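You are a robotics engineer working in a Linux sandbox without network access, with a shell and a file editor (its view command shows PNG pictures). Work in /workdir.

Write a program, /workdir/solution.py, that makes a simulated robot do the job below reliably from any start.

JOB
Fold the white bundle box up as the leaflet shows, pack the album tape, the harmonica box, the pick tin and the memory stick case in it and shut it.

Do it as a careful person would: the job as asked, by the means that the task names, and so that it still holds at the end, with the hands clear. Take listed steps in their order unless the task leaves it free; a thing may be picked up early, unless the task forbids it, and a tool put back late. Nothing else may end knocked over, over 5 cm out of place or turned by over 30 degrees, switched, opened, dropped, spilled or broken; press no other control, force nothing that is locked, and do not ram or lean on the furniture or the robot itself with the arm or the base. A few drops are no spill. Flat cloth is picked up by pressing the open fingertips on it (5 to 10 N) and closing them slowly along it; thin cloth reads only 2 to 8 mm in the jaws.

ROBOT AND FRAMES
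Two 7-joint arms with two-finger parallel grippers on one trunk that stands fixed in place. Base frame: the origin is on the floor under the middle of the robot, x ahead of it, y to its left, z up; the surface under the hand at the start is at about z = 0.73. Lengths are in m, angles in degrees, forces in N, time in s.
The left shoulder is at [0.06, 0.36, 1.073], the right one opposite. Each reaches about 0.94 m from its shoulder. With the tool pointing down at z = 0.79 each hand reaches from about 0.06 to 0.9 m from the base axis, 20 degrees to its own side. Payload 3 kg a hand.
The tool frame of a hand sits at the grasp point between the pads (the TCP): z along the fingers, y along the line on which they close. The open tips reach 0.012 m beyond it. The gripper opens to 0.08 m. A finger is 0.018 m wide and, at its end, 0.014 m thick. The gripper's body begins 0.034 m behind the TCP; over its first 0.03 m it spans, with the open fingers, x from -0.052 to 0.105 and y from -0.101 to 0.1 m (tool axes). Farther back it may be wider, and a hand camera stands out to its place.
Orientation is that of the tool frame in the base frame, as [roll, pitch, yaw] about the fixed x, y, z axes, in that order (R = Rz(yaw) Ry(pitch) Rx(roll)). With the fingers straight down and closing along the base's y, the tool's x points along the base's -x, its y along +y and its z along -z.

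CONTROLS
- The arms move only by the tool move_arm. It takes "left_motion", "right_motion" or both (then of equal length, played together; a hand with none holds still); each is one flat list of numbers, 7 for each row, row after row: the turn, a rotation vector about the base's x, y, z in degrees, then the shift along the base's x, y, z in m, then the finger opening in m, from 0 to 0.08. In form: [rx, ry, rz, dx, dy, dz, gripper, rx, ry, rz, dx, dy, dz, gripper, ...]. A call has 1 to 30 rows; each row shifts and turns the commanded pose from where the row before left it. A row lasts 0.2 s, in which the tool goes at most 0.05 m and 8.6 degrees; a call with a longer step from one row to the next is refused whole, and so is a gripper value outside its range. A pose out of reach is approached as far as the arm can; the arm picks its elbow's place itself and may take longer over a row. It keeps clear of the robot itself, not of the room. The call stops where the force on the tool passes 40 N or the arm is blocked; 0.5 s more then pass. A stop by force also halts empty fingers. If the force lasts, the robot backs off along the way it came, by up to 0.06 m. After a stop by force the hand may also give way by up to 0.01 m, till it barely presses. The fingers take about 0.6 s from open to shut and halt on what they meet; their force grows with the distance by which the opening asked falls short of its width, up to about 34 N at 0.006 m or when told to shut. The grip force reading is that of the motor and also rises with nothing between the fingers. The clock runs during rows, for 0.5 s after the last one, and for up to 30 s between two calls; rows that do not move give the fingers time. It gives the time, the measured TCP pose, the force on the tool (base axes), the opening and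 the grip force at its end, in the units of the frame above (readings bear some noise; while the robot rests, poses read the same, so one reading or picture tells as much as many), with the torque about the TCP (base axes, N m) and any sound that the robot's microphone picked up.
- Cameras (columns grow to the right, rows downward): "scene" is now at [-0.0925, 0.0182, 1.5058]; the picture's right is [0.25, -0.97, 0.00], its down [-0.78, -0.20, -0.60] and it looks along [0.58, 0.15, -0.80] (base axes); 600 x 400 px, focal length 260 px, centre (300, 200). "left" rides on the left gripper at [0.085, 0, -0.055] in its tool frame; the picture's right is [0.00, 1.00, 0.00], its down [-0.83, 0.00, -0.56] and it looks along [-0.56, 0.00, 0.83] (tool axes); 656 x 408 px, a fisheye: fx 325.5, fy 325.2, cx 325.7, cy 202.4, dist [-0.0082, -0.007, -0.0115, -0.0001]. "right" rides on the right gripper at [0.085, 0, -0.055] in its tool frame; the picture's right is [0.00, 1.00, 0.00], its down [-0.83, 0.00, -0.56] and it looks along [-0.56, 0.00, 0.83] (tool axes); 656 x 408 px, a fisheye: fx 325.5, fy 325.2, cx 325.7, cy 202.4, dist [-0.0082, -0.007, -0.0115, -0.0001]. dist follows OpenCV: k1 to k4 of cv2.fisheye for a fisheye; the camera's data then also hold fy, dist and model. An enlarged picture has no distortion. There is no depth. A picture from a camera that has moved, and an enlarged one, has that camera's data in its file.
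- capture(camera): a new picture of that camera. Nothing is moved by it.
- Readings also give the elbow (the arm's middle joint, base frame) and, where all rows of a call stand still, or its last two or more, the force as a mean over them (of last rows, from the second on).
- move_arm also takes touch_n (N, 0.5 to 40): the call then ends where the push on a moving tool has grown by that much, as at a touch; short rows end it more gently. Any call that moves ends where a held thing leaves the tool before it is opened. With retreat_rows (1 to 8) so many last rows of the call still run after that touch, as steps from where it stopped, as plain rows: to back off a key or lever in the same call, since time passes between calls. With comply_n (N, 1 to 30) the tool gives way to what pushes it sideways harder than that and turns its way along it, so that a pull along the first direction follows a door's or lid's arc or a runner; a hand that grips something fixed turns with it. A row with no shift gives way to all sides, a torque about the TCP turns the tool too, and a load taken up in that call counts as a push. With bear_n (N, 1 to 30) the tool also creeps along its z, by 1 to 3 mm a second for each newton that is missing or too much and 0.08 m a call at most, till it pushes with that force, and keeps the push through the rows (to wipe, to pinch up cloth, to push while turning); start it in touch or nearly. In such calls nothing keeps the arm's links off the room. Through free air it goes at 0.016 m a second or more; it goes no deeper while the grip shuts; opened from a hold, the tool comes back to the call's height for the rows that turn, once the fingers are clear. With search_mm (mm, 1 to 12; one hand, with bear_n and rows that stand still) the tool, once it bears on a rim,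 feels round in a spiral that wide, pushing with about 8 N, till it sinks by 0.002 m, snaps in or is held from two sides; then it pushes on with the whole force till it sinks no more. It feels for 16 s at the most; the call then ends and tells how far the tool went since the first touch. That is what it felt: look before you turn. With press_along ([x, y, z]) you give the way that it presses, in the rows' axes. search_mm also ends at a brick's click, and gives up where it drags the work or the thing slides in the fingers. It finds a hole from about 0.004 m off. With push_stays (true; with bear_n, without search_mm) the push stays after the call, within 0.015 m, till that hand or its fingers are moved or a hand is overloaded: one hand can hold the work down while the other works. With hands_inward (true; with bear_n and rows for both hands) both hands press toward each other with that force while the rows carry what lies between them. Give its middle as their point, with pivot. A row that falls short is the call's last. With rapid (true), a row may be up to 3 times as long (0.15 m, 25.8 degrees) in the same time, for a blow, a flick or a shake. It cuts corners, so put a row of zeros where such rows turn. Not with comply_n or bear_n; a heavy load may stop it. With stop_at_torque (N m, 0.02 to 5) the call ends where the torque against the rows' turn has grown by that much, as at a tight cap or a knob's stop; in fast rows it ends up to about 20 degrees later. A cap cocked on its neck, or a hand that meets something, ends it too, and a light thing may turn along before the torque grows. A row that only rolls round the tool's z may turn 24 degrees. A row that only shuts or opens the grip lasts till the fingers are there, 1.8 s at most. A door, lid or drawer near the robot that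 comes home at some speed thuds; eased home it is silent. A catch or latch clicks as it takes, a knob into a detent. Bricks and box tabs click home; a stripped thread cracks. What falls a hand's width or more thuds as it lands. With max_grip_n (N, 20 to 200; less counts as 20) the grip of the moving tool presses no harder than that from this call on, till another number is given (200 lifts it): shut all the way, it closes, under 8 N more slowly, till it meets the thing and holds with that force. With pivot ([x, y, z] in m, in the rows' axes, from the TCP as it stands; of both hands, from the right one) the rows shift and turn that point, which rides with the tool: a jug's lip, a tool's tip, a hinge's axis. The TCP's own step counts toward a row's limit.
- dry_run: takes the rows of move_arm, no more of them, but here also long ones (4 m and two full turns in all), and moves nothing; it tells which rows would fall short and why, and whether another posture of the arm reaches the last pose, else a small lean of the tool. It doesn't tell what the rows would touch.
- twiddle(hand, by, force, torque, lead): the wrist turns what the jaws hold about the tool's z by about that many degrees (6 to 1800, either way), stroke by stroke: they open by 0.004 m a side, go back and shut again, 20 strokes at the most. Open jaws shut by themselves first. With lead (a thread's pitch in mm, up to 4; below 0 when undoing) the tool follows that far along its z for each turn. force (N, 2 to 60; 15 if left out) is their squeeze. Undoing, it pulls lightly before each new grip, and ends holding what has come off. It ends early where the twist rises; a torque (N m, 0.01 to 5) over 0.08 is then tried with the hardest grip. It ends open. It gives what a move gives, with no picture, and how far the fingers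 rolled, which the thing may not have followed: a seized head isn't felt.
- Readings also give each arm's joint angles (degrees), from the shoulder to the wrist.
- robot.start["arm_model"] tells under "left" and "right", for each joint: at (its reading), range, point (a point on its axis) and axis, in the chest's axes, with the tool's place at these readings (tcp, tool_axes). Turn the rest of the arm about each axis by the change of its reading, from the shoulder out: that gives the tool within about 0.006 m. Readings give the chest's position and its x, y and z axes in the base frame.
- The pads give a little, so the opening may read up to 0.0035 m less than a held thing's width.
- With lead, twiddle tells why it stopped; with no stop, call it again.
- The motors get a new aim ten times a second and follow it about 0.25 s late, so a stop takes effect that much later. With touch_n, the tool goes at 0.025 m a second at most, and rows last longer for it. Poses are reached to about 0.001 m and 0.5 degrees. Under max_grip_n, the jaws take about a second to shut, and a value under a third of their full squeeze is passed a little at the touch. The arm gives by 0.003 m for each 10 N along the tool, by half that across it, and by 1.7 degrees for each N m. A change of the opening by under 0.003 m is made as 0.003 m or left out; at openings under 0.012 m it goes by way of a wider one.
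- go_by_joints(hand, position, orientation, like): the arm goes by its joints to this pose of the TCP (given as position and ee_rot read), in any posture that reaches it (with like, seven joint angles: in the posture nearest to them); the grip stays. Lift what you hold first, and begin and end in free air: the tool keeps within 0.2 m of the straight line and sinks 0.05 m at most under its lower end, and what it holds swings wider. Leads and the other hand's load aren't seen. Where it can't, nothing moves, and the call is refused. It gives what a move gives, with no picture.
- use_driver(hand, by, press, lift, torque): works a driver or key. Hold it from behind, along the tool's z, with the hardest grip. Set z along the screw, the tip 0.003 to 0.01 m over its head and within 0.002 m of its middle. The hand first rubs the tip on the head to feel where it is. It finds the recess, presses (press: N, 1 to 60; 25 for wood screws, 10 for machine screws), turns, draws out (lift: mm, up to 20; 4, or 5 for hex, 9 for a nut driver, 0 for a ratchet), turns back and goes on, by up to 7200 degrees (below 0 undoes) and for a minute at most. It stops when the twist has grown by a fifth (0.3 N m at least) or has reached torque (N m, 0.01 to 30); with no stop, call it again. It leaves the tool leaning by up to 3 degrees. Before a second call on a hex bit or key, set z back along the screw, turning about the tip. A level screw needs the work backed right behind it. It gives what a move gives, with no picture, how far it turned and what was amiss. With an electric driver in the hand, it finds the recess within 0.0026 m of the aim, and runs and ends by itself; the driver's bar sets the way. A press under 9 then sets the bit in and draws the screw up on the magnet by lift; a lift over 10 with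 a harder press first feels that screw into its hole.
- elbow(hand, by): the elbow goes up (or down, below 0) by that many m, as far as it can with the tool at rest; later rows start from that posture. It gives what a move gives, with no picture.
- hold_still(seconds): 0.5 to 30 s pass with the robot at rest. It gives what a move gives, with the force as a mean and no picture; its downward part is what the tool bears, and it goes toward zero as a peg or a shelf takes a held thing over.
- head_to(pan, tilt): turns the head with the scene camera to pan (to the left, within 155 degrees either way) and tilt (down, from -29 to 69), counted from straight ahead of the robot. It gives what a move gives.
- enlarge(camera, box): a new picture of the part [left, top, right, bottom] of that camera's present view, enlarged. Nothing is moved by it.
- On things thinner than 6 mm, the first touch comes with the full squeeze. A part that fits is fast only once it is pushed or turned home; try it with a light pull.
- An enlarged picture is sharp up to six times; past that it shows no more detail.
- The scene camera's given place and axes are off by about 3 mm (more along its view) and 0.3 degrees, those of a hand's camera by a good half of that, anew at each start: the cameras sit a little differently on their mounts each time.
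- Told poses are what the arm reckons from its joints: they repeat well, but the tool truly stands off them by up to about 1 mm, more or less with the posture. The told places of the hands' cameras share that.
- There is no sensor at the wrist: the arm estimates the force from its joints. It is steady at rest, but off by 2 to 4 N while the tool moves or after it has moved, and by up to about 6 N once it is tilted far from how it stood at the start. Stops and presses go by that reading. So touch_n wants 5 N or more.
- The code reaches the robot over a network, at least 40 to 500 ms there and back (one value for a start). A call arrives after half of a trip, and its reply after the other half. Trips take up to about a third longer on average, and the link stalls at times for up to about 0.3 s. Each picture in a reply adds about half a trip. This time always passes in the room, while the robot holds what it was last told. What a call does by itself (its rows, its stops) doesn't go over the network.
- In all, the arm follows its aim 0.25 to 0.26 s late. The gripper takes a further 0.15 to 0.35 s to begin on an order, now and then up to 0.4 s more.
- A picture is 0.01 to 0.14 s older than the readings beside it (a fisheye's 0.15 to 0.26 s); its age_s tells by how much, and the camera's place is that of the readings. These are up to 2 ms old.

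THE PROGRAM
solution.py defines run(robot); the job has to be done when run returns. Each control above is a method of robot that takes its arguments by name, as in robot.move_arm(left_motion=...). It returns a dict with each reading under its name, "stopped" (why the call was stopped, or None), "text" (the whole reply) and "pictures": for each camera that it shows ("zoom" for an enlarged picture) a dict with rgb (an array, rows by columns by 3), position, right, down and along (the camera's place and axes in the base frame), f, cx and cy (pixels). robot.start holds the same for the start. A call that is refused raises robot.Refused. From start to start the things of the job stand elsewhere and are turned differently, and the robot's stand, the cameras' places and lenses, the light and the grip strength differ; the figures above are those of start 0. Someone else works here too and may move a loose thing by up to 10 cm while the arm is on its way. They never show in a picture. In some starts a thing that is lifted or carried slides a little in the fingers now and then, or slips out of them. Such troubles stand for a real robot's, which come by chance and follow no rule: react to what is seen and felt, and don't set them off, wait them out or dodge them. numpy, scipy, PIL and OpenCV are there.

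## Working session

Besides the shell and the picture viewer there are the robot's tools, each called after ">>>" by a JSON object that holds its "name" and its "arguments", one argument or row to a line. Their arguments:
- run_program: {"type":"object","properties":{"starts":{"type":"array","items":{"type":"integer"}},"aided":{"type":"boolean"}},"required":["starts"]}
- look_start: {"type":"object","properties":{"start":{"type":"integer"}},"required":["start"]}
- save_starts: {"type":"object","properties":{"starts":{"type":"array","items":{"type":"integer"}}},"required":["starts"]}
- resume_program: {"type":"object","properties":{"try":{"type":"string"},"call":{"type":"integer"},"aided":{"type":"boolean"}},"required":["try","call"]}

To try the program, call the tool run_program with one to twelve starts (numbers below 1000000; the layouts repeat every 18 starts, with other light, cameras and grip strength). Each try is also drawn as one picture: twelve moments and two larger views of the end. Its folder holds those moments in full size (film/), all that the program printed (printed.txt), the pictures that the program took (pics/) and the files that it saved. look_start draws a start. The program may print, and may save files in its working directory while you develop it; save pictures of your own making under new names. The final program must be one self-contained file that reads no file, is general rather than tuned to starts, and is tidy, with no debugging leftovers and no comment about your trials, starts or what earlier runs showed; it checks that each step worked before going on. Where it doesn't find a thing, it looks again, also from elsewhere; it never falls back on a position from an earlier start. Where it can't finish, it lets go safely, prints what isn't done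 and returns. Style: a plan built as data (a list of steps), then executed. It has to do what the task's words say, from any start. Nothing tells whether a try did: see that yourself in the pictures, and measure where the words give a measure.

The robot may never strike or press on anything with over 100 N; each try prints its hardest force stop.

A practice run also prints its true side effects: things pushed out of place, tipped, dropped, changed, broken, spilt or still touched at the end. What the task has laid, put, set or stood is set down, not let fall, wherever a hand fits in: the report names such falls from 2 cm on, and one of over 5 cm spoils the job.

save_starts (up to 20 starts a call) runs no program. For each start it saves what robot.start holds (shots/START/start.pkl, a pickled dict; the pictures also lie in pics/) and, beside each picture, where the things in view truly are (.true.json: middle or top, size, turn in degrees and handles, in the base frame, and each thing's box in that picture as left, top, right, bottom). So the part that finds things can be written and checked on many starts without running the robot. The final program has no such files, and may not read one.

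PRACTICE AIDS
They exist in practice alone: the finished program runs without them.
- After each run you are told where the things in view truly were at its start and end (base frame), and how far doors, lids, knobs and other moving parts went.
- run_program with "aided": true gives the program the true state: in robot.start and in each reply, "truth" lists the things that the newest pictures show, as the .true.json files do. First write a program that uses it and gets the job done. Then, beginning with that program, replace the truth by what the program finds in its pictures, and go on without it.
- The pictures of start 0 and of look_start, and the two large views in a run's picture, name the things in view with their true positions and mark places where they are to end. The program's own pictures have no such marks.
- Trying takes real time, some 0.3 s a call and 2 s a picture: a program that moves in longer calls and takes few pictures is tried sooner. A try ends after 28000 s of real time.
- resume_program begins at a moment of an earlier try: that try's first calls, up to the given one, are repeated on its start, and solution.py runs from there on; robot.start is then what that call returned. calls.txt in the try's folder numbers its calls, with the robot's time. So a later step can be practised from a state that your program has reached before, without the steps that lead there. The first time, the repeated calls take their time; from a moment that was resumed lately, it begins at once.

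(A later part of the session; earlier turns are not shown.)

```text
truly, at the end (base frame, m): white bundle box middle [0.512, 0.004, 0.731], turned 5.0 degrees; album tape middle [0.477, -0.018, 0.741], turned -175.0 degrees; white bundle box inside top [0.512, 0.006, 0.733], turned 5.0 degrees; harmonica box middle [0.473, 0.056, 0.745], turned -175.0 degrees; pick tin middle [0.43, -0.17, 0.748], turned -87.0 degrees; memory stick case middle [0.43, -0.267, 0.747], turned -92.0 degrees; white bundle box lid flap middle [0.489, 0.272, 0.865], turned to 56.7 degrees (shut 90.0, open 0.0); white bundle box right lid wing middle [0.593, 0.205, 0.818], turned to 100.7 degrees (shut 90.0, open 0.0); white bundle box left front ear middle [0.443, -0.086, 0.757], turned to 89.6 degrees (shut 90.0, open 0.0); white bundle box wall top middle [0.52, -0.079, 0.783], turned to 80.4 degrees (shut 90.0, open 0.0); white bundle box lid middle [0.495, 0.204, 0.8], turned to 4.3 degrees (shut 90.0, open 0.0); white bundle box front wall middle [0.52, -0.082, 0.757], turned to 89.5 degrees (shut 90.0, open 0.0); white bundle box inner wall middle [0.519, -0.075, 0.759], turned to 98.7 degrees (shut 90.0, open 0.0); bundle goods board middle [0.511, -0.224, 0.742], turned -92.0 degrees; white bundle box left side middle [0.406, -0.005, 0.757], turned to 90.1 degrees (shut 90.0, open 0.0); white bundle box left lid wing middle [0.395, 0.187, 0.818], turned to 93.1 degrees (shut 90.0, open 0.0)
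truly, parts that move: white bundle box right side turns from 90 (shut) to 0 (open) degrees: 0 at the start, 0 to 138.4 on the way, 91.1 at the end; white bundle box right back ear turns from 90 (shut) to 0 (open) degrees: 0 at the start, -5.9 to 163.7 on the way, 86.8 at the end; white bundle box right front ear turns from 90 (shut) to 0 (open) degrees: -0 at the start, -5.8 to 172 on the way, 89.6 at the end; white bundle box back wall turns from 90 (shut) to 0 (open) degrees: -0 at the start, -0.1 to 33.9 on the way, 28.4 at the end; white bundle box left front ear turns from 90 (shut) to 0 (open) degrees: -0 at the start, -12.1 to 172 on the way, 89.6 at the end; white bundle box front wall turns from 90 (shut) to 0 (open) degrees: -0 at the start, -0.1 to 91.1 on the way, 89.5 at the end; white bundle box wall top turns from 90 (shut) to 0 (open) degrees: -0 at the start, -0 to 97.9 on the way, 80.4 at the end; white bundle box right lid wing turns from 90 (shut) to 0 (open) degrees: 0 at the start, 0 to 172 on the way, 100.7 at the end
32 TROUBLE at call 290
 ! pack the pick tin: stopped in row 10 (right hand): the force on the tool changed by as much as was asked; the commanded pose now lies on the row's line, as far along as the tool got
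32 TROUBLE at call 312
 ! pack the pick tin: stopped in row 9 (right hand): the force on the tool changed by as much as was asked; the commanded pose now lies on the row's line, as far along as the tool got
32 TROUBLE at call 334
 ! pack the pick tin: stopped in row 10 (right hand): the force on the tool changed by as much as was asked; the commanded pose now lies on the row's line, as far along as the tool got
32 TROUBLE at call 356
 ! pack the pick tin: stopped in row 10 (right hand): the force on the tool changed by as much as was asked; the commanded pose now lies on the row's line, as far along as the tool got
 ! Not done: pack the pick tin; pack the memory stick case; shut the lid
END ns=90 fs=91 nfe=90 ffe=90 nbe=85 fbe=87 front=90 top=80 inner=99 back=28 lid=4 nw=93 fw=101 flap=57

start 32: the program ran to its end; ended at 604 s after 350 calls; force stops 0; side effects: none; picture: runs/115_start32/film.png
truly, at the start (base frame, m): white bundle box middle [0.514, 0.218, 0.731], turned 2.0 degrees; album tape middle [0.64, -0.197, 0.773], turned -87.0 degrees; white bundle box inside top [0.514, 0.219, 0.733], turned 2.0 degrees; harmonica box middle [0.55, -0.202, 0.751], turned -87.0 degrees; pick tin middle [0.462, -0.156, 0.748], turned -87.0 degrees; memory stick case middle [0.467, -0.251, 0.747], turned -87.0 degrees; box leaflet middle [0.828, 0.207, 0.863], turned -93.0 degrees; bundle goods board middle [0.545, -0.202, 0.742], turned -87.0 degrees; white bundle box right side middle [0.646, 0.222, 0.731], turned to 0.0 degrees (shut 90.0, open 0.0); white bundle box right front ear middle [0.65, 0.11, 0.731], turned to -0.0 degrees (shut 90.0, open 0.0); white bundle box right back ear middle [0.642, 0.334, 0.731], turned to 0.0 degrees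 (shut 90.0, open 0.0); white bundle box front wall middle [0.518, 0.106, 0.731], turned to -0.0 degrees (shut 90.0, open 0.0); white bundle box wall top middle [0.519, 0.077, 0.731], turned to -0.0 degrees (shut 90.0, open 0.0); white bundle box back wall middle [0.51, 0.33, 0.731], turned to -0.0 degrees (shut 90.0, open 0.0); white bundle box inner wall middle [0.52, 0.048, 0.731], turned to -0.0 degrees (shut 90.0, open 0.0); white bundle box right lid wing middle [0.628, 0.444, 0.731], turned to 0.0 degrees (shut 90.0, open 0.0)
truly, at the end (base frame, m): white bundle box middle [0.511, 0.027, 0.731], turned 7.0 degrees; white bundle box wall top middle [0.52, -0.056, 0.783], turned to 88.3 degrees (shut 90.0, open 0.0); white bundle box lid middle [0.51, 0.034, 0.78], turned to 94.0 degrees (shut 90.0, open 0.0); white bundle box back wall middle [0.5, 0.114, 0.757], turned to 87.7 degrees (shut 90.0, open 0.0); white bundle box front wall middle [0.521, -0.06, 0.757], turned to 89.4 degrees (shut 90.0, open 0.0); bundle goods board middle [0.545, -0.202, 0.742], turned -87.0 degrees; white bundle box inner wall middle [0.52, -0.052, 0.758], turned to 90.9 degrees (shut 90.0, open 0.0); white bundle box lid flap middle [0.519, -0.048, 0.756], turned to 85.7 degrees (shut 90.0, open 0.0); white bundle box left back ear middle [0.423, 0.1, 0.757], turned to 89.5 degrees (shut 90.0, open 0.0); white bundle box left front ear middle [0.444, -0.065, 0.757], turned to 89.6 degrees (shut 90.0, open 0.0); white bundle box left lid wing middle [0.41, 0.019, 0.76], turned to 92.2 degrees (shut 90.0, open 0.0); white bundle box left side middle [0.405, 0.014, 0.757], turned to 89.8 degrees (shut 90.0, open 0.0); white bundle box right side middle [0.617, 0.039, 0.757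], turned to 89.6 degrees (shut 90.0, open 0.0); box leaflet middle [0.828, 0.207, 0.863], turned -93.0 degrees
truly, parts that move: white bundle box right side turns from 90 (shut) to 0 (open) degrees: 0 at the start, 0 to 137.6 on the way, 89.6 at the end; white bundle box right front ear turns from 90 (shut) to 0 (open) degrees: -0 at the start, -4.4 to 170.3 on the way, 89.6 at the end; white bundle box right back ear turns from 90 (shut) to 0 (open) degrees: 0 at the start, -4.5 to 160 on the way, 89.5 at the end; white bundle box front wall turns from 90 (shut) to 0 (open) degrees: -0 at the start, -0.1 to 91 on the way, 89.4 at the end; white bundle box wall top turns from 90 (shut) to 0 (open) degrees: -0 at the start, -0 to 98 on the way, 88.3 at the end; white bundle box back wall turns from 90 (shut) to 0 (open) degrees: -0 at the start, -0.1 to 90.5 on the way, 87.7 at the end; white bundle box inner wall turns from 90 (shut) to 0 (open) degrees: -0 at the start, -0 to 110.9 on the way, 90.9 at the end; white bundle box right lid wing turns from 90 (shut) to 0 (open) degrees: 0 at the start, 0 to 167.8 on the way, 97.4 at the end
 ! The box is folded, packed and shut.
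END ns=90 fs=90 nfe=90 ffe=90 nbe=90 fbe=90 front=89 top=88 inner=91 back=88 lid=94 nw=92 fw=97 flap=86
```

```bash
cd /workdir/runs; grep -n -A28 "== 32" 115_start24/log.txt | cut -c1-330 | head -60; grep -n "TIN\|CASE\|Good(" /workdir/dev/src/e_goods.py
```

```text
268:== 32 pack the pick tin (call 273)
269-   274 move t501.8 l p[  9.9 309.9 187. ] f[ 0.2 -0.2  1.9] g0.0/22 r p[-110.3 -177.5  144.7] f[-1.9  0.9  1.6] g75.4/0 
270-   FIT 275 pick  right score 1.61 w50 fl9 jump 1 err [0.1 1.  0. ] yaw 0 tilt 0 0.0s
271-   276 move t503.6 l p[  9.8 310.2 187.1] f[-0.5  1.3  3.5] g0.0/21 r p[-110.9 -177.8   74.7] f[-0.5  0.1  0.4] g75.4/0 
272-   FIT 277 pick  right score 1.87 w50 fl9 jump 1 err [ 1.  -0.1  0. ] yaw 0 tilt 0 0.1s
273-   278 move t506.9 l p[  9.8 310.1 187.1] f[-0.3  1.4  3.6] g0.0/21 r p[-111.7 -178.5   29.6] f[-0.9  0.5  2.7] g75.4/0 
274-   279 move t508.9 l p[  9.8 310.1 187.1] f[-0.4  1.4  3.6] g0.0/21 r p[-111.7 -178.6   29.5] f[-0.8  0.6  2.7] g48.6/26 
275-   280 move t510.3 l p[  9.8 310.1 187. ] f[-0.1  0.9  3.6] g0.0/21 r p[-111.4 -178.5   91.9] f[-0.3 -0.8 -2.5] g48.6/26 
276-   MOVED 281 pick tin [151. 239.   0.] 10.0
277-   281 move t513.4 l p[  9.8 309.9 187.1] f[0.8 0.5 1.9] g0.0/22 r p[58.7 46.6 91.4] f[-1.1  0.3 -1.9] g48.6/26 
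278-   LOOK n180-5 d0.4 0s 283 err -0.6 -0.2 yaw 4.7/5 (top 86/80)
279-   284 move t515.3 l p[  9.7 310.  187. ] f[1.  0.6 1.9] g0.0/21 r p[58.3 46.5 89.8] f[-1.   0.1  0.4] g48.6/26 
280-   285 move t518.0 l p[  9.7 310.  187.1] f[-0.8  1.6 -0.7] g0.0/21 r p[58.8 47.6 50.7] f[-0.   0.7 -0.6] g48.6/27 stopped in row 11 (right hand): the force on the tool changed by as much as was asked; the commanded pose now lies on the row's line, as far along as the tool got
281- @ ['pack:1298', 'set_down:1264', 'lower:1253', 'move:649'] stopped in row 11 (right hand): the force on the tool changed by as much as was asked; the commanded pose now lies on the row's line, as far along as 
282- !! pack the pick tin: stopped in row 11 (right hand): the force on the tool changed by as much as was asked; the commanded pose now lies on the row's line, as far along as the tool got
283-   MOVED 286 pick tin [-149. -241.   42.] -10.0
284-   286 move t522.3 l p[ 10.4 309.  186.8] f[-0.7  1.  -1.2] g0.0/21 r p[-109.3 -180.4   92.8] f[-0.9  2.8 -0.3] g48.6/26 
285-   287 move t525.9 l p[ 10.5 309.  186.8] f[-0.1 -0.4  1.8] g0.0/21 r p[-109.2 -179.8   29.4] f[0.2 1.7 0.3] g48.6/26 stopped in row 13 (right hand): the force on the tool changed by as much as was asked; the commanded pose now lies on the row's line, as far along as the tool got
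286-   288 move t529.4 l p[ 10.7 309.  186.6] f[-0.3  2.2  0.1] g0.0/21 r p[-109.4 -179.8  189.7] f[-1.9 -0.8 -1.8] g58.7/0 
287-   289 go_b t531.5 l p[ 69.9 250.1 250.1] f[-1.7  0.5 -0.7] g0.0/21 r p[-109.6 -179.8  190.1] f[-1.1 -1.2 -1.9] g58.7/0 
288-   290 move t532.8 l p[ 69.9 250.2 250.1] f[-2.4  0.4  0.2] g60.5/0 r p[-109.4 -179.8  190. ] f[-0.9 -1.2 -1.9] g58.7/0 
289-   291 go_b t534.1 l p[ 70.7 250.1 250.4] f[-1.   1.2 -0.7] g60.5/0 r p[ -30.4 -130.   210.2] f[-2.  -0.7 -0.8] g58.7/0 
290-   292 move t535.0 l p[ 70.6 250.  250.3] f[-1.2  1.1 -0.5] g60.5/0 r p[ -29.9 -129.7  209.9] f[-1.6 -0.3 -0.3] g58.7/0 
291-   LOOK n304-10 d0.5 1s 295 err -0.6 2.9 yaw 5.8/5 (ffe 84/90) (top 86/80)
292:== 32 pack the pick tin (call 295)
293-   296 move t537.9 l p[ 74.3 244.4 250.2] f[-2.   1.2  1.1] g60.5/0 r p[-113.6 -181.   144.5] f[-0.1 -0.4 -0.4] g75.6/0 
294-   FIT 297 pick  right score 1.64 w50 fl9 jump 4 err [-0.9  1.1  0. ] yaw 0 tilt 0 0.1s
295-   298 move t539.7 l p[ 74.2 244.5 250.3] f[-0.1  0.5  0.2] g60.5/0 r p[-109.8 -180.8   73.7] f[-0.5  0.3 -0.2] g75.6/0 
296-   FIT 299 pick  right score 1.79 w50 fl9 jump 2 err [-0.1 -1.   0. ] yaw 0 tilt 0 0.1s
297-   300 move t542.9 l p[ 74.3 244.5 250.3] f[-0.1  0.5  0.2] g60.5/0 r p[-111.5 -181.1   29. ] f[-2.7  0.5  0.9] g75.6/0 
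298-   301 move t545.2 l p[ 74.3 244.5 250.3] f[-0.2  0.4  0.3] g60.5/0 r p[-111.5 -181.1   29. ] f[-2.7  0.4  0.8] g48.6/27 
299-   302 move t546.6 l p[ 74.4 244.5 250.2] f[-0.4  0.   0.4] g60.5/0 r p[-111.8 -181.6   91.4] f[-0.6  0.7 -1.3] g48.6/26 
300-   MOVED 303 pick tin [149. 243.   1.] 11.0
301-   303 move t549.6 l p[ 74.2 244.2 250.4] f[-0.6 -0.1 -0.8] g60.5/0 r p[60.5 45.8 91.3] f[-1.8 -0.1 -0.1] g48.6/27 
302-   LOOK n108-15 d0.6 2s 305 err -0.1 9.9 yaw 6.2/5 (top 86/80)
303-   306 move t552.9 l p[ 75.8 236.7 250.3] f[-0.4 -0.1 -0.3] g60.5/0 r p[60.9 45.6 89.5] f[-2.2  0.5  0.4] g48.6/27 
304-   307 move t555.5 l p[ 75.8 236.9 250.3] f[-0.8 -0.   0.4] g60.5/0 r p[61.4 46.4 56.4] f[-3.5 -1.3 -0.9] g48.6/27 stopped in row 10 (right hand): the force on the tool changed by as much as was asked; the commanded pose now lies on the row's line, as far along as the tool got
305- @ ['pack:1298', 'set_down:1264', 'lower:1253', 'move:649'] stopped in row 10 (right hand): the force on the tool changed by as much as was asked; the commanded pose now lies on the row's line, as far along as 
306- !! pack the pick tin: stopped in row 10 (right hand): the force on the tool changed by as much as was asked; the commanded pose now lies on the row's line, as far along as the tool got
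307-   MOVED 308 pick tin [-149. -253.   36.] -12.0
308-   308 move t559.6 l p[ 74.9 236.8 249.8] f[-0.8 -1.6  0.5] g60.5/0 r p[-114.2 -188.5   91.8] f[-1.9 -2.3 -0.6] g48.6/26 
309-   309 move t563.2 l p[ 74.8 237.  249.8] f[-0.9 -1.5  0.5] g60.5/0 r p[-114.7 -188.5   29. ] f[-3.7 -0.8  1.3] g48.6/27 stopped in row 13 (right hand): the force on the tool changed by as much as was asked; the commanded pose now lies on the row's line, as far along as the tool got
310-   310 move t566.6 l p[ 74.8 237.  249.9] f[-0.3 -0.8  0.6] g60.5/0 r p[-114.3 -188.3  190.8] f[-0.9  1.2 -1.1] g58.7/0 
311-   311 go_b t572.2 l p[ 69.5 250.1 250.1] f[-1.   1.1  0.2] g60.5/0 r p[-114.3 -188.2  190.5] f[-2.6  1.7 -0.2] g58.7/0 
312-   312 move t573.2 l p[ 70.4 250.  249.8] f[-0.1  0.3  1.3] g60.5/0 r p[-114.2 -188.3  190.4] f[-2.9  1.5 -0.7] g58.7/0 
313-   313 go_b t574.6 l p[ 70.5 250.2 249.9] f[ 0.4 -0.8  0.3] g60.5/0 r p[ -30.1 -129.5  210.2] f[-1.2 -1.3 -1. ] g58.7/0 
314-   314 move t575.5 l p[ 70.4 250.  249.8] f[ 0.2 -0.7  0.1] g60.5/0 r p[ -29.9 -129.9  210.2] f[-0.9 -1.  -0.4] g58.7/0 
315-   LOOK n227-67 d0.4 3s 317 err -0.5 1.2 yaw 5.8/6 (top 86/80) (lid 8/4)
316:== 32 pack the pick tin (call 317)
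317-   318 move t580.7 l p[ 68.8 259.2 249.8] f[-0.5 -1.1  0.4] g60.5/0 r p[-112.2 -180.6  144.6] f[-3.1  2.1  2.1] g75.6/0 
318-   FIT 319 pick  right score 1.60 w50 fl9 jump 1 err [-0.9  2.1  0. ] yaw 0 tilt 0 0.1s
319-   320 move t582.5 l p[ 68.6 259.2 249.9] f[-0.  -0.4  1.1] g60.5/0 r p[-111.8 -179.9   74.6] f[-2.4 -1.4  0.7] g75.6/0 
320-   FIT 321 pick  right score 1.82 w50 fl9 jump 1 err [0.1 1.  0. ] yaw 0 tilt 0 0.1s
321-   322 move t585.8 l p[ 68.9 259.3 249.8] f[ 0.5 -0.6  1.5] g60.5/0 r p[-112.5 -181.3   28.5] f[-0.4  1.   2.1] g75.6/0 
322-   323 move t588.0 l p[ 68.8 259.2 249.8] f[ 0.5 -0.6  1.4] g60.5/0 r p[-112.4 -181.5   29.6] f[-1.1  0.9  0.2] g48.4/27 
323-   324 move t589.7 l p[ 69.  259.2 249.7] f[-0.4 -0.4 -0.2] g60.5/0 r p[-112.4 -181.4   91.2] f[-2.2  0.3 -1.2] g48.4/26 
324-   MOVED 325 pick tin [150. 244.   0.] 11.0
325-   325 move t592.7 l p[ 68.8 259.1 249.9] f[-1.   1.8  0.1] g60.5/0 r p[61.8 45.8 91.7] f[-2.5 -2.2 -1.4] g48.4/27 
326-   LOOK n122-39 d0.5 2s 327 err -0.7 3.4 yaw 5.4/6 (top 86/80) (back 31/24) (lid 8/4)
327-   328 move t595.9 l p[ 67.1 257.6 249.8] f[-0.5  1.9  0.5] g60.5/0 r p[61.2 45.9 89.4] f[-2.   0.6 -1.5] g48.4/26 
10:TAPE = Good("album tape", 109, ((17, 69), (69, 17)), (245, 35), -33, -18, 180)
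11:HARMONICA = Good("harmonica box", 108, ((34, 24), (24, 34)), (47, 8), -33, 54, 180)
12:TIN = Good("pick tin", 50, ((50, 18),), (355, 14), 61, 46, 205)
13:CASE = Good("memory stick case", 70, ((38, 17),), (179, 16), 60, -25, 270)
14:GOODS = (TAPE, HARMONICA, TIN, CASE)
20:    outline = np.c_[cos(angles), sin(angles)] if good is TIN else np.array([(1, 1), (1, -1), (-1, -1), (-1, 1)])
93:        for yaw in found.yaw + (turns if good is not TIN else np.zeros(1)):
```

```bash
cd /workdir/dev; cat src/e_goods.py
```

```text
# ---------------------------------------------------------------- the goods

FELT = 9.0        # height of the board on which the goods stand
FINGER_ROW = 272  # below this row a hand's camera sees the fingers

# Faces are the widths and heights with which a thing can rest; u, v and camera tell how it is packed.
Good = namedtuple("Good", "name length faces hue u v camera")
TAPE = Good("album tape", 109, ((17, 69), (69, 17)), (245, 35), -33, -18, 180)
HARMONICA = Good("harmonica box", 108, ((34, 24), (24, 34)), (47, 8), -33, 54, 180)
TIN = Good("pick tin", 50, ((50, 18),), (355, 14), 61, 46, 205)
CASE = Good("memory stick case", 70, ((38, 17),), (179, 16), 60, -25, 270)
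GOODS = (TAPE, HARMONICA, TIN, CASE)
Found = namedtuple("Found", "x y yaw floor width height")


def corners(good, found):
    angles = np.arange(0, 360, 20)
    outline = np.c_[cos(angles), sin(angles)] if good is TIN else np.array([(1, 1), (1, -1), (-1, -1), (-1, 1)])
    points = [np.c_[outline * (good.length / 2, found.width / 2), np.full(len(outline), z)] for z in (0, found.height)]
    return turn("z", found.yaw).apply(np.vstack(points)) + (found.x, found.y, found.floor)


def filled(points, shape):
    """A mask of the points' convex hull; they are given as column and row."""
    hull = cv2.convexHull(np.rint(16 * np.clip(points, -5000, 5000)).astype(np.int32))
    return cv2.fillConvexPoly(np.zeros(shape, np.uint8), hull, 255, cv2.LINE_AA, 4).astype(np.float32) / 255


def has_hue(hue, middle, span):
    return abs((hue - middle + 180) % 360 - 180) < span


def likeness(picture, good):
    """How much each pixel speaks for the thing. Glare and white print do so a little."""
    rgb = cv2.GaussianBlur(picture.rgb, (0, 0), 0.8)
    hue, saturation, value = cv2.split(cv2.cvtColor(rgb, cv2.COLOR_RGB2HSV))

    def tinted(middle, span, least):
        return has_hue(hue, middle, span) * np.clip((saturation - least) / 0.08, 0, 1) * (value > 8)

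    glare = 0.25 * ((value > 140) & (saturation < 0.25))
    if good is not TAPE:
        return np.maximum(tinted(*good.hue, 0.2), glare)
    felt = has_hue(hue, 215, 15) & (abs(saturation - 0.2) < 0.1) & (value > 40)
    felt_saturation, felt_value = np.median([saturation[felt], value[felt]], 1) if felt.sum() > 500 else (0.2, 90)
    dark = np.clip((0.65 - value / felt_value) / 0.15, 0, 1) * (value > 8) * ~is_table(rgb) * (1 - tinted(25, 20, 0.45))
    if picture.camera != "scene":
        dark[FINGER_ROW:] /= 2
    return np.max([tinted(*good.hue, felt_saturation + 0.03), dark, 0.7 * tinted(335, 35, 0.4), glare], 0)


def edge_field(rgb):
    """Two channels that tell the direction of each pixel's edge, however faint it is."""
    across, down = (cv2.Sobel(np.log(rgb + 10), -1, *order) for order in ((1, 0), (0, 1)))
    field = ((across + 1j * down) ** 2).sum(2)
    return np.dstack([field.real, field.imag]) / (abs(field) + 0.1)[..., None]


def template(shadow, half, margin):
    """What likeness and edge_field should show of a thing whose corners lie at these cells."""
    inside = filled(shadow, (2 * half + 1,) * 2)
    around = cv2.dilate(inside, np.ones((2 * margin + 1,) * 2)) - inside
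    lines = np.zeros((*inside.shape, 2), np.float32)
    for points in (shadow, shadow[len(shadow) // 2:]):
        rim = cv2.convexHull(np.rint(16 * points).astype(np.int32))[:, 0]
        for start, end in zip(rim, np.roll(rim, 1, 0)):
            twice = 2 * np.arctan2(*(end - start)[::-1])
            cv2.line(lines, start.tolist(), end.tolist(), (-np.cos(twice), -np.sin(twice)), shift=4)
    return np.dstack([inside / max(inside.sum(), 1) - 0.6 * around / max(around.sum(), 1),
                      lines / max(lines.any(2).sum(), 1)]).astype(np.float32)


def fit_good(picture, state, good, guess, span, others=(), faces=None, stay=0.0):
    """Slides the thing's silhouette over the picture, within span of the guess, which is favoured by stay.

    Gives the best score and place.
    """
    evidence, eye = likeness(picture, good), picture.mount(state)[0]
    for other in others:
        evidence *= 1 - filled(picture.pixels(corners(*other), state), evidence.shape)
    layers = np.dstack([evidence, picture.rgb]).astype(np.float32)

    def best_match(found, reach, cell, turns):
        half = int(100 / cell)
        steps = cell * np.arange(-half - reach // cell, half + reach // cell + 1)
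        x, y = np.meshgrid(found.x + steps, found.y + steps)
        top = found.floor + found.height
        pixels = picture.pixels(np.dstack([x, y, np.full_like(x, top)]), state)
        plane, matches = cv2.remap(layers, pixels.astype(np.float32), None, cv2.INTER_LINEAR), []
        plane = np.dstack([plane[..., 0], edge_field(plane[..., 1:])]).astype(np.float32)
        for yaw in found.yaw + (turns if good is not TIN else np.zeros(1)):
            rays = corners(good, found._replace(yaw=yaw)) - eye
            shadow = (eye + rays * (top - eye[2]) / rays[:, 2:])[:, :2] - (found.x, found.y)
            scores = cv2.matchTemplate(plane, template(shadow / cell + half, half, 6 // cell), cv2.TM_CCORR)
            scores += stay * (np.hypot(x - guess.x, y - guess.y) < 3)[half:-half, half:-half]
            row, column = np.add(np.unravel_index(scores.argmax(), scores.shape), half)
            matches.append((scores.max(), found._replace(x=x[row, column], y=y[row, column], yaw=yaw)))
        return max(matches)

    fits = []
    for rank, (width, height) in enumerate(faces or good.faces):
        found = guess._replace(width=width, height=height)
        for search in ((span, 3, np.arange(-90, 90, 6)), (30, 2, np.arange(-12, 13, 2)), (20, 1, np.arange(-4, 5))):
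            score, found = best_match(found, *search)
        fits.append((score - 0.08 * rank, found))
    return max(fits)


def near_end(picture, state, good, middle, heading):
    """How far a thing held over the box reaches from the middle of its underside, along the heading."""
    reach = np.arange(good.length / 2 - 28, 86)
    lines = [turn("z", heading).apply(np.c_[reach, 0 * reach + aside, 0 * reach]) for aside in (0, -30, 30)]
    colours = picture.colours(picture.pixels(middle + np.array(lines), state))
    hue, saturation, value = cv2.split(cv2.cvtColor(colours, cv2.COLOR_RGB2HSV))
    if good is TAPE:
        seen = value[0] < 0.55 * value[1:].min(0)
    else:
        seen = has_hue(hue[0], *good.hue) & (saturation[0] > 0.55)
    return reach[np.cumsum(seen - 0.4).argmax()]
```

```bash
cd /workdir/runs; for s in 40 27 29; do echo S$s; grep -n -B8 "@.*lower" 115_start$s/log.txt | cut -c1-200 | tail -9; done; echo OLD; grep -A16 "== 32" 110_start25/log.txt | cut -c1-200; echo OK32; grep -A40 "== 32" 115_start32/log.txt | cut -c1-200
```

```text
S40
S27
S29
343-   343 move t678.4 l p[ 57.  260.5 250.1] f[ 1.7 -0.1  1.9] g59.4/0 r p[ -62.1 -178.8   30.4] f[-0.3  2.9 -0.5] g76.6/0 
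344-   344 move t680.6 l p[ 57.1 260.5 250. ] f[ 1.9 -0.2  1.8] g59.4/0 r p[ -62.1 -179.    29.9] f[-0.7  2.8 -1.4] g48.4/23 
345-   345 move t682.1 l p[ 57.2 260.5 249.9] f[1.7 0.1 1.8] g59.4/0 r p[ -62.7 -178.4   92.1] f[ 0.1  1.2 -0.9] g48.4/23 
346-   MOVED 346 pick tin [108. 232.   0.] 9.0
347-   346 move t685.2 l p[ 56.7 260.1 249.9] f[1.  1.4 1.5] g59.4/0 r p[61.6 44.7 91.9] f[-0.6  0.5 -2.3] g48.4/23 
348-   LOOK n63-15 d1.0 2s 348 err 0.6 4.0 yaw 9.9/4 (back 32/24)
349-   349 move t689.0 l p[ 81.2 249.7 249.9] f[1.4 1.5 1.5] g59.4/0 r p[61.7 44.9 90.2] f[-0.1  0.1 -1.4] g48.4/23 
350-   350 move t692.0 l p[ 81.1 249.7 249.9] f[1.  1.2 0.9] g59.4/0 r p[62.7 45.1 52.3] f[0.  2.4 2.3] g48.4/22 stopped in row 11 (right hand): the force on the tool changed by as much as was asked; 
351: @ ['pack:1298', 'set_down:1264', 'lower:1253', 'move:649'] stopped in row 11 (right hand): the force on the tool changed by as much as was asked; the commanded pose now lies on the row's line, as
OLD
== 32 pack the pick tin (call 264)
   265 move t546.8 l p[  9.7 309.8 186.6] f[ 0.8 -0.1  0. ] g0.0/27 r p[-154.6 -168.2  143.7] f[0.2 0.4 0.8] g75.4/0 
   FIT 266 pick  right score 1.59 w50 fl9 jump 4 err [0. 0. 0.] yaw 0 tilt 0 0.1s
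   267 move t549.0 l p[  9.4 309.5 186.8] f[ 1.2 -0.2  1.5] g0.0/28 r p[-157.4 -169.3   74.1] f[0.2 0.3 1. ] g75.4/0 
   FIT 268 pick  right score 1.59 w50 fl9 jump 53 err [ 2.1 -0.8  0. ] yaw 0 tilt 0 0.1s
   269 move t551.2 l p[  9.6 309.6 186.7] f[ 1.7  1.7 -0.2] g0.0/27 r p[-109.7 -189.9  144.1] f[-0.4 -0.8  0.2] g75.4/0 
   270 move t552.2 l p[  9.6 309.5 186.7] f[1.9 1.6 0. ] g0.0/27 r p[-109.6 -190.1  144. ] f[-0.6 -0.6  0.1] g75.4/0 
   FIT 271 pick  right score 1.72 w50 fl9 jump 2 err [0.9 1.1 0. ] yaw 0 tilt 0 0.1s
   272 move t554.4 l p[  9.4 309.5 186.8] f[1.3 0.5 3. ] g0.0/27 r p[-107.1 -189.4   73.9] f[-0.4  0.   1.3] g75.4/0 
   FIT 273 pick  right score 1.69 w50 fl9 jump 0 err [0.9 1.1 0. ] yaw 0 tilt 0 0.0s
   274 move t557.8 l p[  9.5 309.6 186.7] f[1.8 0.7 2.5] g0.0/28 r p[-107.3 -188.7   28.6] f[-0.9  0.5  0.9] g75.4/0 
   275 move t560.4 l p[  9.5 309.6 186.7] f[1.9 0.8 2.5] g0.0/27 r p[-107.2 -188.7   28.3] f[-0.6 -0.1  1.1] g48.6/37 
   276 move t562.0 l p[  9.5 309.5 186.7] f[1.4 0.1 1.2] g0.0/27 r p[-107.3 -189.5   91.4] f[-1.3 -0.1  0.5] g48.6/38 
   277 move t565.2 l p[  9.4 309.4 186.8] f[0.1 0.2 1.8] g0.0/27 r p[49.5 46.1 90.4] f[-0.7 -0.9  0.8] g48.6/37 
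   278 move t566.2 l p[  9.5 309.6 186.7] f[-0.4  0.2  1.9] g0.0/27 r p[49.5 46.3 89.2] f[0.3 0.7 0.7] g48.6/38 
   279 move t569.9 l p[  9.5 309.6 186.7] f[-0.4  0.2  1.9] g0.0/27 r p[49.9 46.7 22.7] f[-1.5 -0.7  1.9] g48.6/37 
   280 move t571.5 l p[  9.5 309.6 186.7] f[-0.4  0.1  2. ] g0.0/27 r p[49.8 46.7 22.9] f[-1.  -0.   1.4] g56.5/0 
OK32
== 32 pack the pick tin (call 287)
   288 move t511.7 l p[ 11.6 306.7 186.9] f[1.  0.6 0.7] g0.0/17 r p[ -61.7 -183.7  145.5] f[-0.2  0.9  0.3] g75.6/0 
   FIT 289 pick  right score 1.64 w50 fl9 jump 1 err [ 0.9 -1.1  0. ] yaw 0 tilt 0 0.1s
   MOVED 290 pick tin [ 19. -13.   0.] 0.0
   290 move t513.4 l p[ 11.4 306.6 187. ] f[0.7 1.  0.7] g0.0/16 r p[ -62.5 -183.1   75.3] f[0.8 0.1 3. ] g75.6/0 
   MOVED 291 pick tin [ 46. -30.   0.] 1.0
   FIT 291 pick  right score 1.39 w50 fl9 jump 56 err [-11.4 -19.3   0. ] yaw 0 tilt 0 0.1s
   MOVED 292 pick tin [13. -8.  0.] 0.0
   292 move t514.9 l p[ 11.7 306.4 187. ] f[1.  0.9 0.9] g0.0/16 r p[ -19.2 -218.3   75.1] f[-0.1  0.4  1. ] g75.6/0 
   FIT 293 pick  right score 1.64 w50 fl9 jump 34 err [-0.3 -4.   0. ] yaw 0 tilt 0 0.1s
   294 move t516.1 l p[ 11.4 306.7 186.9] f[1.  0.9 0.3] g0.0/17 r p[   7.9 -239.    74.6] f[-1.6  0.9  1.1] g75.6/0 
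   FIT 295 pick  right score 1.94 w50 fl9 jump 1 err [ 0.7 -4.1  0. ] yaw 0 tilt 0 0.1s
   296 move t519.2 l p[ 11.5 306.6 187. ] f[1.  0.8 0.3] g0.0/16 r p[   8.4 -239.9   30. ] f[-1.8 -0.   2.1] g75.6/0 
   297 move t521.4 l p[ 11.6 306.6 186.9] f[1.1 0.8 0.3] g0.0/17 r p[   8.5 -239.9   30. ] f[-1.8 -0.   2.1] g48.6/22 
   298 move t522.7 l p[ 11.6 306.6 186.9] f[1.1 0.8 0.3] g0.0/16 r p[   8.2 -239.7   92.2] f[0.  0.2 0.2] g48.6/21 
   MOVED 299 pick tin [ 26. 290.   0.] 9.0
   299 move t525.7 l p[ 11.5 306.6 187. ] f[0.6 0.8 0.2] g0.0/16 r p[59.8 45.6 91.9] f[-0.3 -0.8  1.2] g48.6/22 
   LOOK n161-4 d0.4 0s 301 err -1.1 2.1 yaw 5.1/5 (inner 95/91)
   302 move t527.3 l p[ 11.9 306.4 187. ] f[0.6 0.7 0. ] g0.0/16 r p[59.8 45.3 90.3] f[-0.2 -0.1  1.5] g48.6/22 
   303 move t530.7 l p[ 11.9 306.4 187. ] f[0.6 0.8 0.3] g0.0/16 r p[60.7 45.4 34.4] f[-0.1  0.   2.2] g48.6/21 stopped in row 14 (right hand): the force on the tool changed by as much as was asked; t
   304 move t531.9 l p[ 11.8 306.4 187. ] f[0.6 1.  0.4] g0.0/16 r p[60.2 45.3 34.9] f[-0.2 -0.1  1.5] g56.6/0 
   305 move t533.9 l p[ 11.8 306.4 186.9] f[0.6 1.  0.5] g0.0/16 r p[ 59.8  45.8 130.9] f[ 0.5 -1.2 -0.4] g56.6/0 
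   FIT 306 pick  right score 1.68 w50 fl3 jump 4 err [-0.1 -1.9  0. ] yaw 0 tilt 0 0.1s
== 33 pack the memory stick case (call 306)
   307 move t536.9 l p[ 12.  306.6 186.9] f[ 1.  -0.1  0.2] g0.0/16 r p[ -66.8 -275.   146.1] f[-0.1  0.7  1.6] g63.6/0 
   FIT 308 memor right score 1.65 w38 fl9 jump 2 err [-3.  -0.8  0.5] yaw 0 tilt 0 0.3s
   309 move t538.9 l p[ 11.7 306.4 187. ] f[ 0.6  0.2 -0.2] g0.0/17 r p[ -67.3 -276.8   75.7] f[-1.4  0.5  2.2] g63.6/0 
   FIT 310 memor right score 1.86 w38 fl9 jump 2 err [-5.  -0.7  0.5] yaw -1 tilt 0 0.3s
   311 move t542.1 l p[ 11.7 306.4 187. ] f[ 0.9 -0.1 -0.8] g0.0/16 r p[ -69.4 -276.8   30.1] f[ 0.4 -0.2  0.8] g63.6/0 
   312 move t544.3 l p[ 11.8 306.4 186.9] f[ 1.  -0.1 -0.8] g0.0/17 r p[ -69.4 -276.8   30.1] f[ 0.2 -0.2  0.7] g37.2/22 
   313 move t545.7 l p[ 11.9 306.4 186.9] f[ 1.2  0.1 -1.2] g0.0/16 r p[ -69.2 -276.9   92. ] f[ 0.4 -0.6  1.6] g37.2/22 
   MOVED 314 memory stick case [ 97. 304.   1.] 93.0
   314 move t548.9 l p[ 11.7 306.4 187. ] f[ 1.1 -0.8 -1.1] g0.0/16 r p[60.  10.9 92.3] f[-1.4 -0.7  2. ] g37.2/22 
   LOOK n79-39 d0.9 1s 316 err 0.3 -1.0 yaw 6.4/6 (fbe 89/85) (inner 95/91) (back 31/22) (lid 9/4)
   HELD slid -5 true [-5.8  0.1  6.7] 0
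   MOVED 318 memory stick case [  5. -38.  -2.] 2.0
   318 move t551.9 l p[ 16.9 305.2 186.9] f[ 1.1 -0.9 -1.1] g0.0/16 r p[ 59.8 -29.5  89.9] f[0.4 0.4 1.5] g37.2/22 
   319 move t555.3 l p[ 16.9 305.2 186.9] f[ 1.1 -0.8 -1.1] g0.0/16 r p[ 59.6 -29.   24.3] f[0.3 0.3 2.4] g37.2/22 
   320 move t556.9 l p[ 16.9 305.2 186.9] f[ 1.1 -0.9 -1.2] g0.0/16 r p[ 59.6 -29.   24.3] f[0.2 0.3 2.8] g45.4/0 
   321 move t559.0 l p[ 16.9 305.2 187. ] f[ 1.1 -0.9 -1.1] g0.0/16 r p[ 59.4 -29.9 130.1] f[-1.2  0.2  0.6] g45.4/0 
   FIT 322 memor right score 1.40 w38 fl3 jump 1 err [-5.1  0.7  0.5] yaw 0 tilt 0 0.3s
```

```bash
cd /workdir/runs; for s in 40 27 29; do echo S$s; grep -B9 " @ " 115_start$s/log.txt | cut -c1-170 | tail -10; done; cd ../dev; grep -h "LOOK" ../runs/115_start{40,43,37,21}/log.txt | awk '{ if (($7>2.5||$7<-2.5)||($8>2.5||$8<-2.5)) print }' | cut -c1-150 | head -40
```

```text
S40
   MOVED 301 memory stick case [  6. -46.  -1.] 2.0
   301 move t566.8 l p[ 15.9 305.6 186.1] f[0.4 0.4 0.8] g0.0/22 r p[ 60.  -39.5  88.6] f[-2.9 -0.4  2.4] g37.4/28 
   302 move t570.3 l p[ 15.8 305.5 186.2] f[0.3 0.4 0.9] g0.0/22 r p[ 60.8 -39.7  23.3] f[-3.6 -0.8  3.3] g37.2/28 
   303 move t572.0 l p[ 15.8 305.5 186.2] f[0.3 0.3 0.8] g0.0/22 r p[ 60.8 -39.7  23.4] f[-3.6 -0.9  3.5] g45.2/0 
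   304 move t574.3 l p[ 15.8 305.5 186.2] f[0.3 0.4 1. ] g0.0/22 r p[ 60.5 -39.6 129.1] f[-3.   0.2  2. ] g45.2/0 
   FIT 305 memor right score 1.31 w38 fl3 jump 2 err [-1.   0.9  0.5] yaw -0 tilt 0 0.2s
   306 move t576.3 l p[ 16.  305.5 186.1] f[ 0.8 -0.3  1. ] g0.0/22 r p[ 63.9 -38.6  74.1] f[-2.2 -0.8  3.3] g50.3/0 
   FIT 307 memor right score 1.20 w38 fl3 jump 2 err [-3.   1.1  0.5] yaw -0 tilt 0 0.3s
   308 move t579.8 l p[ 15.8 305.5 186.1] f[ 1.4 -0.2  0.8] g0.0/22 r p[ 63.2 -40.   36.6] f[-3.1  0.7  2.9] g50.3/0 stopped in row 10 (right hand): the force on the tool
 @ ['take_step:1443', 'pack:1297', 'pick:1228', 'move:649'] stopped in row 10 (right hand): the force on the tool changed by as much as was asked; the commanded pose now 
S27
   MOVED 327 memory stick case [ 16. -47.  -3.] 2.0
   327 move t655.1 l p[ 36.7 300.9 186.6] f[ 0.5 -0.   1.1] g0.0/20 r p[ 58.8 -39.6  88.9] f[1.  0.4 0.2] g37.4/26 
   328 move t658.7 l p[ 36.6 300.9 186.6] f[0.6 0.1 1.4] g0.0/20 r p[ 59.6 -39.7  23.1] f[ 0.6  1.3 -0.7] g37.4/26 
   329 move t660.5 l p[ 36.6 300.9 186.6] f[ 0.5 -0.   1.3] g0.0/20 r p[ 59.6 -39.7  23.1] f[ 0.3  1.4 -0.3] g45.1/0 
   330 move t662.9 l p[ 36.7 300.9 186.6] f[0.5 0.3 1.3] g0.0/20 r p[ 59.1 -39.6 128.4] f[ 0.8  2.  -1.4] g45.5/0 
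   FIT 331 memor right score 1.44 w38 fl3 jump 6 err [ 2.4 -0.8  0.5] yaw -0 tilt 0 0.2s
   332 move t665.6 l p[ 36.6 301.  186.6] f[-0.3 -0.4  1.7] g0.0/20 r p[ 62.9 -35.   74.4] f[ 0.1 -0.4  0.7] g50.3/0 
   FIT 333 memor right score 1.37 w38 fl3 jump 1 err [ 1.4 -0.5  0.5] yaw 1 tilt 0 0.3s
   334 move t669.5 l p[ 36.7 300.9 186.6] f[-0.4 -0.3  1.5] g0.0/20 r p[ 63.  -35.4  36.4] f[-0.7  1.   0.3] g50.3/0 stopped in row 10 (right hand): the force on the tool
 @ ['take_step:1443', 'pack:1297', 'pick:1228', 'move:649'] stopped in row 10 (right hand): the force on the tool changed by as much as was asked; the commanded pose now 
S29
   MOVED 387 memory stick case [  9. -29.  -2.] 8.0
   387 move t762.0 l p[ 74.1 238.4 249.6] f[ 1.4 -0.3  1.4] g59.4/0 r p[ 59.2 -40.   89.6] f[ 0.3  2.4 -0.9] g37.2/26 
   388 move t766.0 l p[ 74.1 238.3 249.6] f[ 1.3 -0.6  0.1] g59.4/0 r p[ 59.1 -39.6  23.9] f[ 0.6 -1.   0.9] g37.2/26 stopped in row 14 (right hand): the force on the too
   389 move t767.4 l p[ 74.1 238.4 249.6] f[ 1.4 -0.7  0. ] g59.4/0 r p[ 59.1 -39.6  23.9] f[ 0.6 -1.4  0.7] g45.1/0 
   390 move t769.8 l p[ 74.1 238.3 249.6] f[ 1.6 -0.5 -0.3] g59.4/0 r p[ 59.7 -39.1 128.6] f[-0.1  0.7 -1. ] g45.1/0 
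   FIT 391 memor right score 1.56 w38 fl3 jump 2 err [-2.3  1.2  0.5] yaw -0 tilt 0 0.2s
   392 move t771.9 l p[ 73.6 238.5 249.9] f[ 1.2 -0.8 -0.3] g59.4/0 r p[ 61.3 -40.5  75.7] f[0.6 1.8 0.4] g50.2/0 
   FIT 393 memor right score 1.59 w38 fl3 jump 1 err [-1.3  1.   0.5] yaw -0 tilt 0 0.3s
   394 move t776.0 l p[ 73.8 238.4 249.9] f[ 1.4 -1.   0.1] g59.4/0 r p[ 61.6 -39.8  34.6] f[-1.5  1.5 -1.4] g50.2/0 stopped in row 11 (right hand): the force on the tool
 @ ['take_step:1443', 'pack:1297', 'pick:1228', 'move:649'] stopped in row 11 (right hand): the force on the tool changed by as much as was asked; the commanded pose now 
   LOOK n181-0 d0.5 0s 276 err -0.0 3.7 yaw 4.9/5 (top 86/80)
   LOOK n182-4 d0.5 0s 292 err -0.0 3.8 yaw 4.8/5 (top 86/80)
   LOOK n167-7 d0.6 0s 314 err 1.1 3.8 yaw 6.2/5 (top 86/80)
   LOOK n96-6 d0.8 0s 336 err -0.5 4.5 yaw 7.9/5 (top 86/80) (back 32/26)
   LOOK n84-8 d0.8 0s 358 err 1.4 5.7 yaw 8.7/5 (top 86/80) (back 32/26)
   LOOK n121-2 d0.7 0s 363 err -0.1 -3.6 yaw 8.6/9 (nbe 84/90) (top 87/80) back=86~1/90 lid=67~1/62
```

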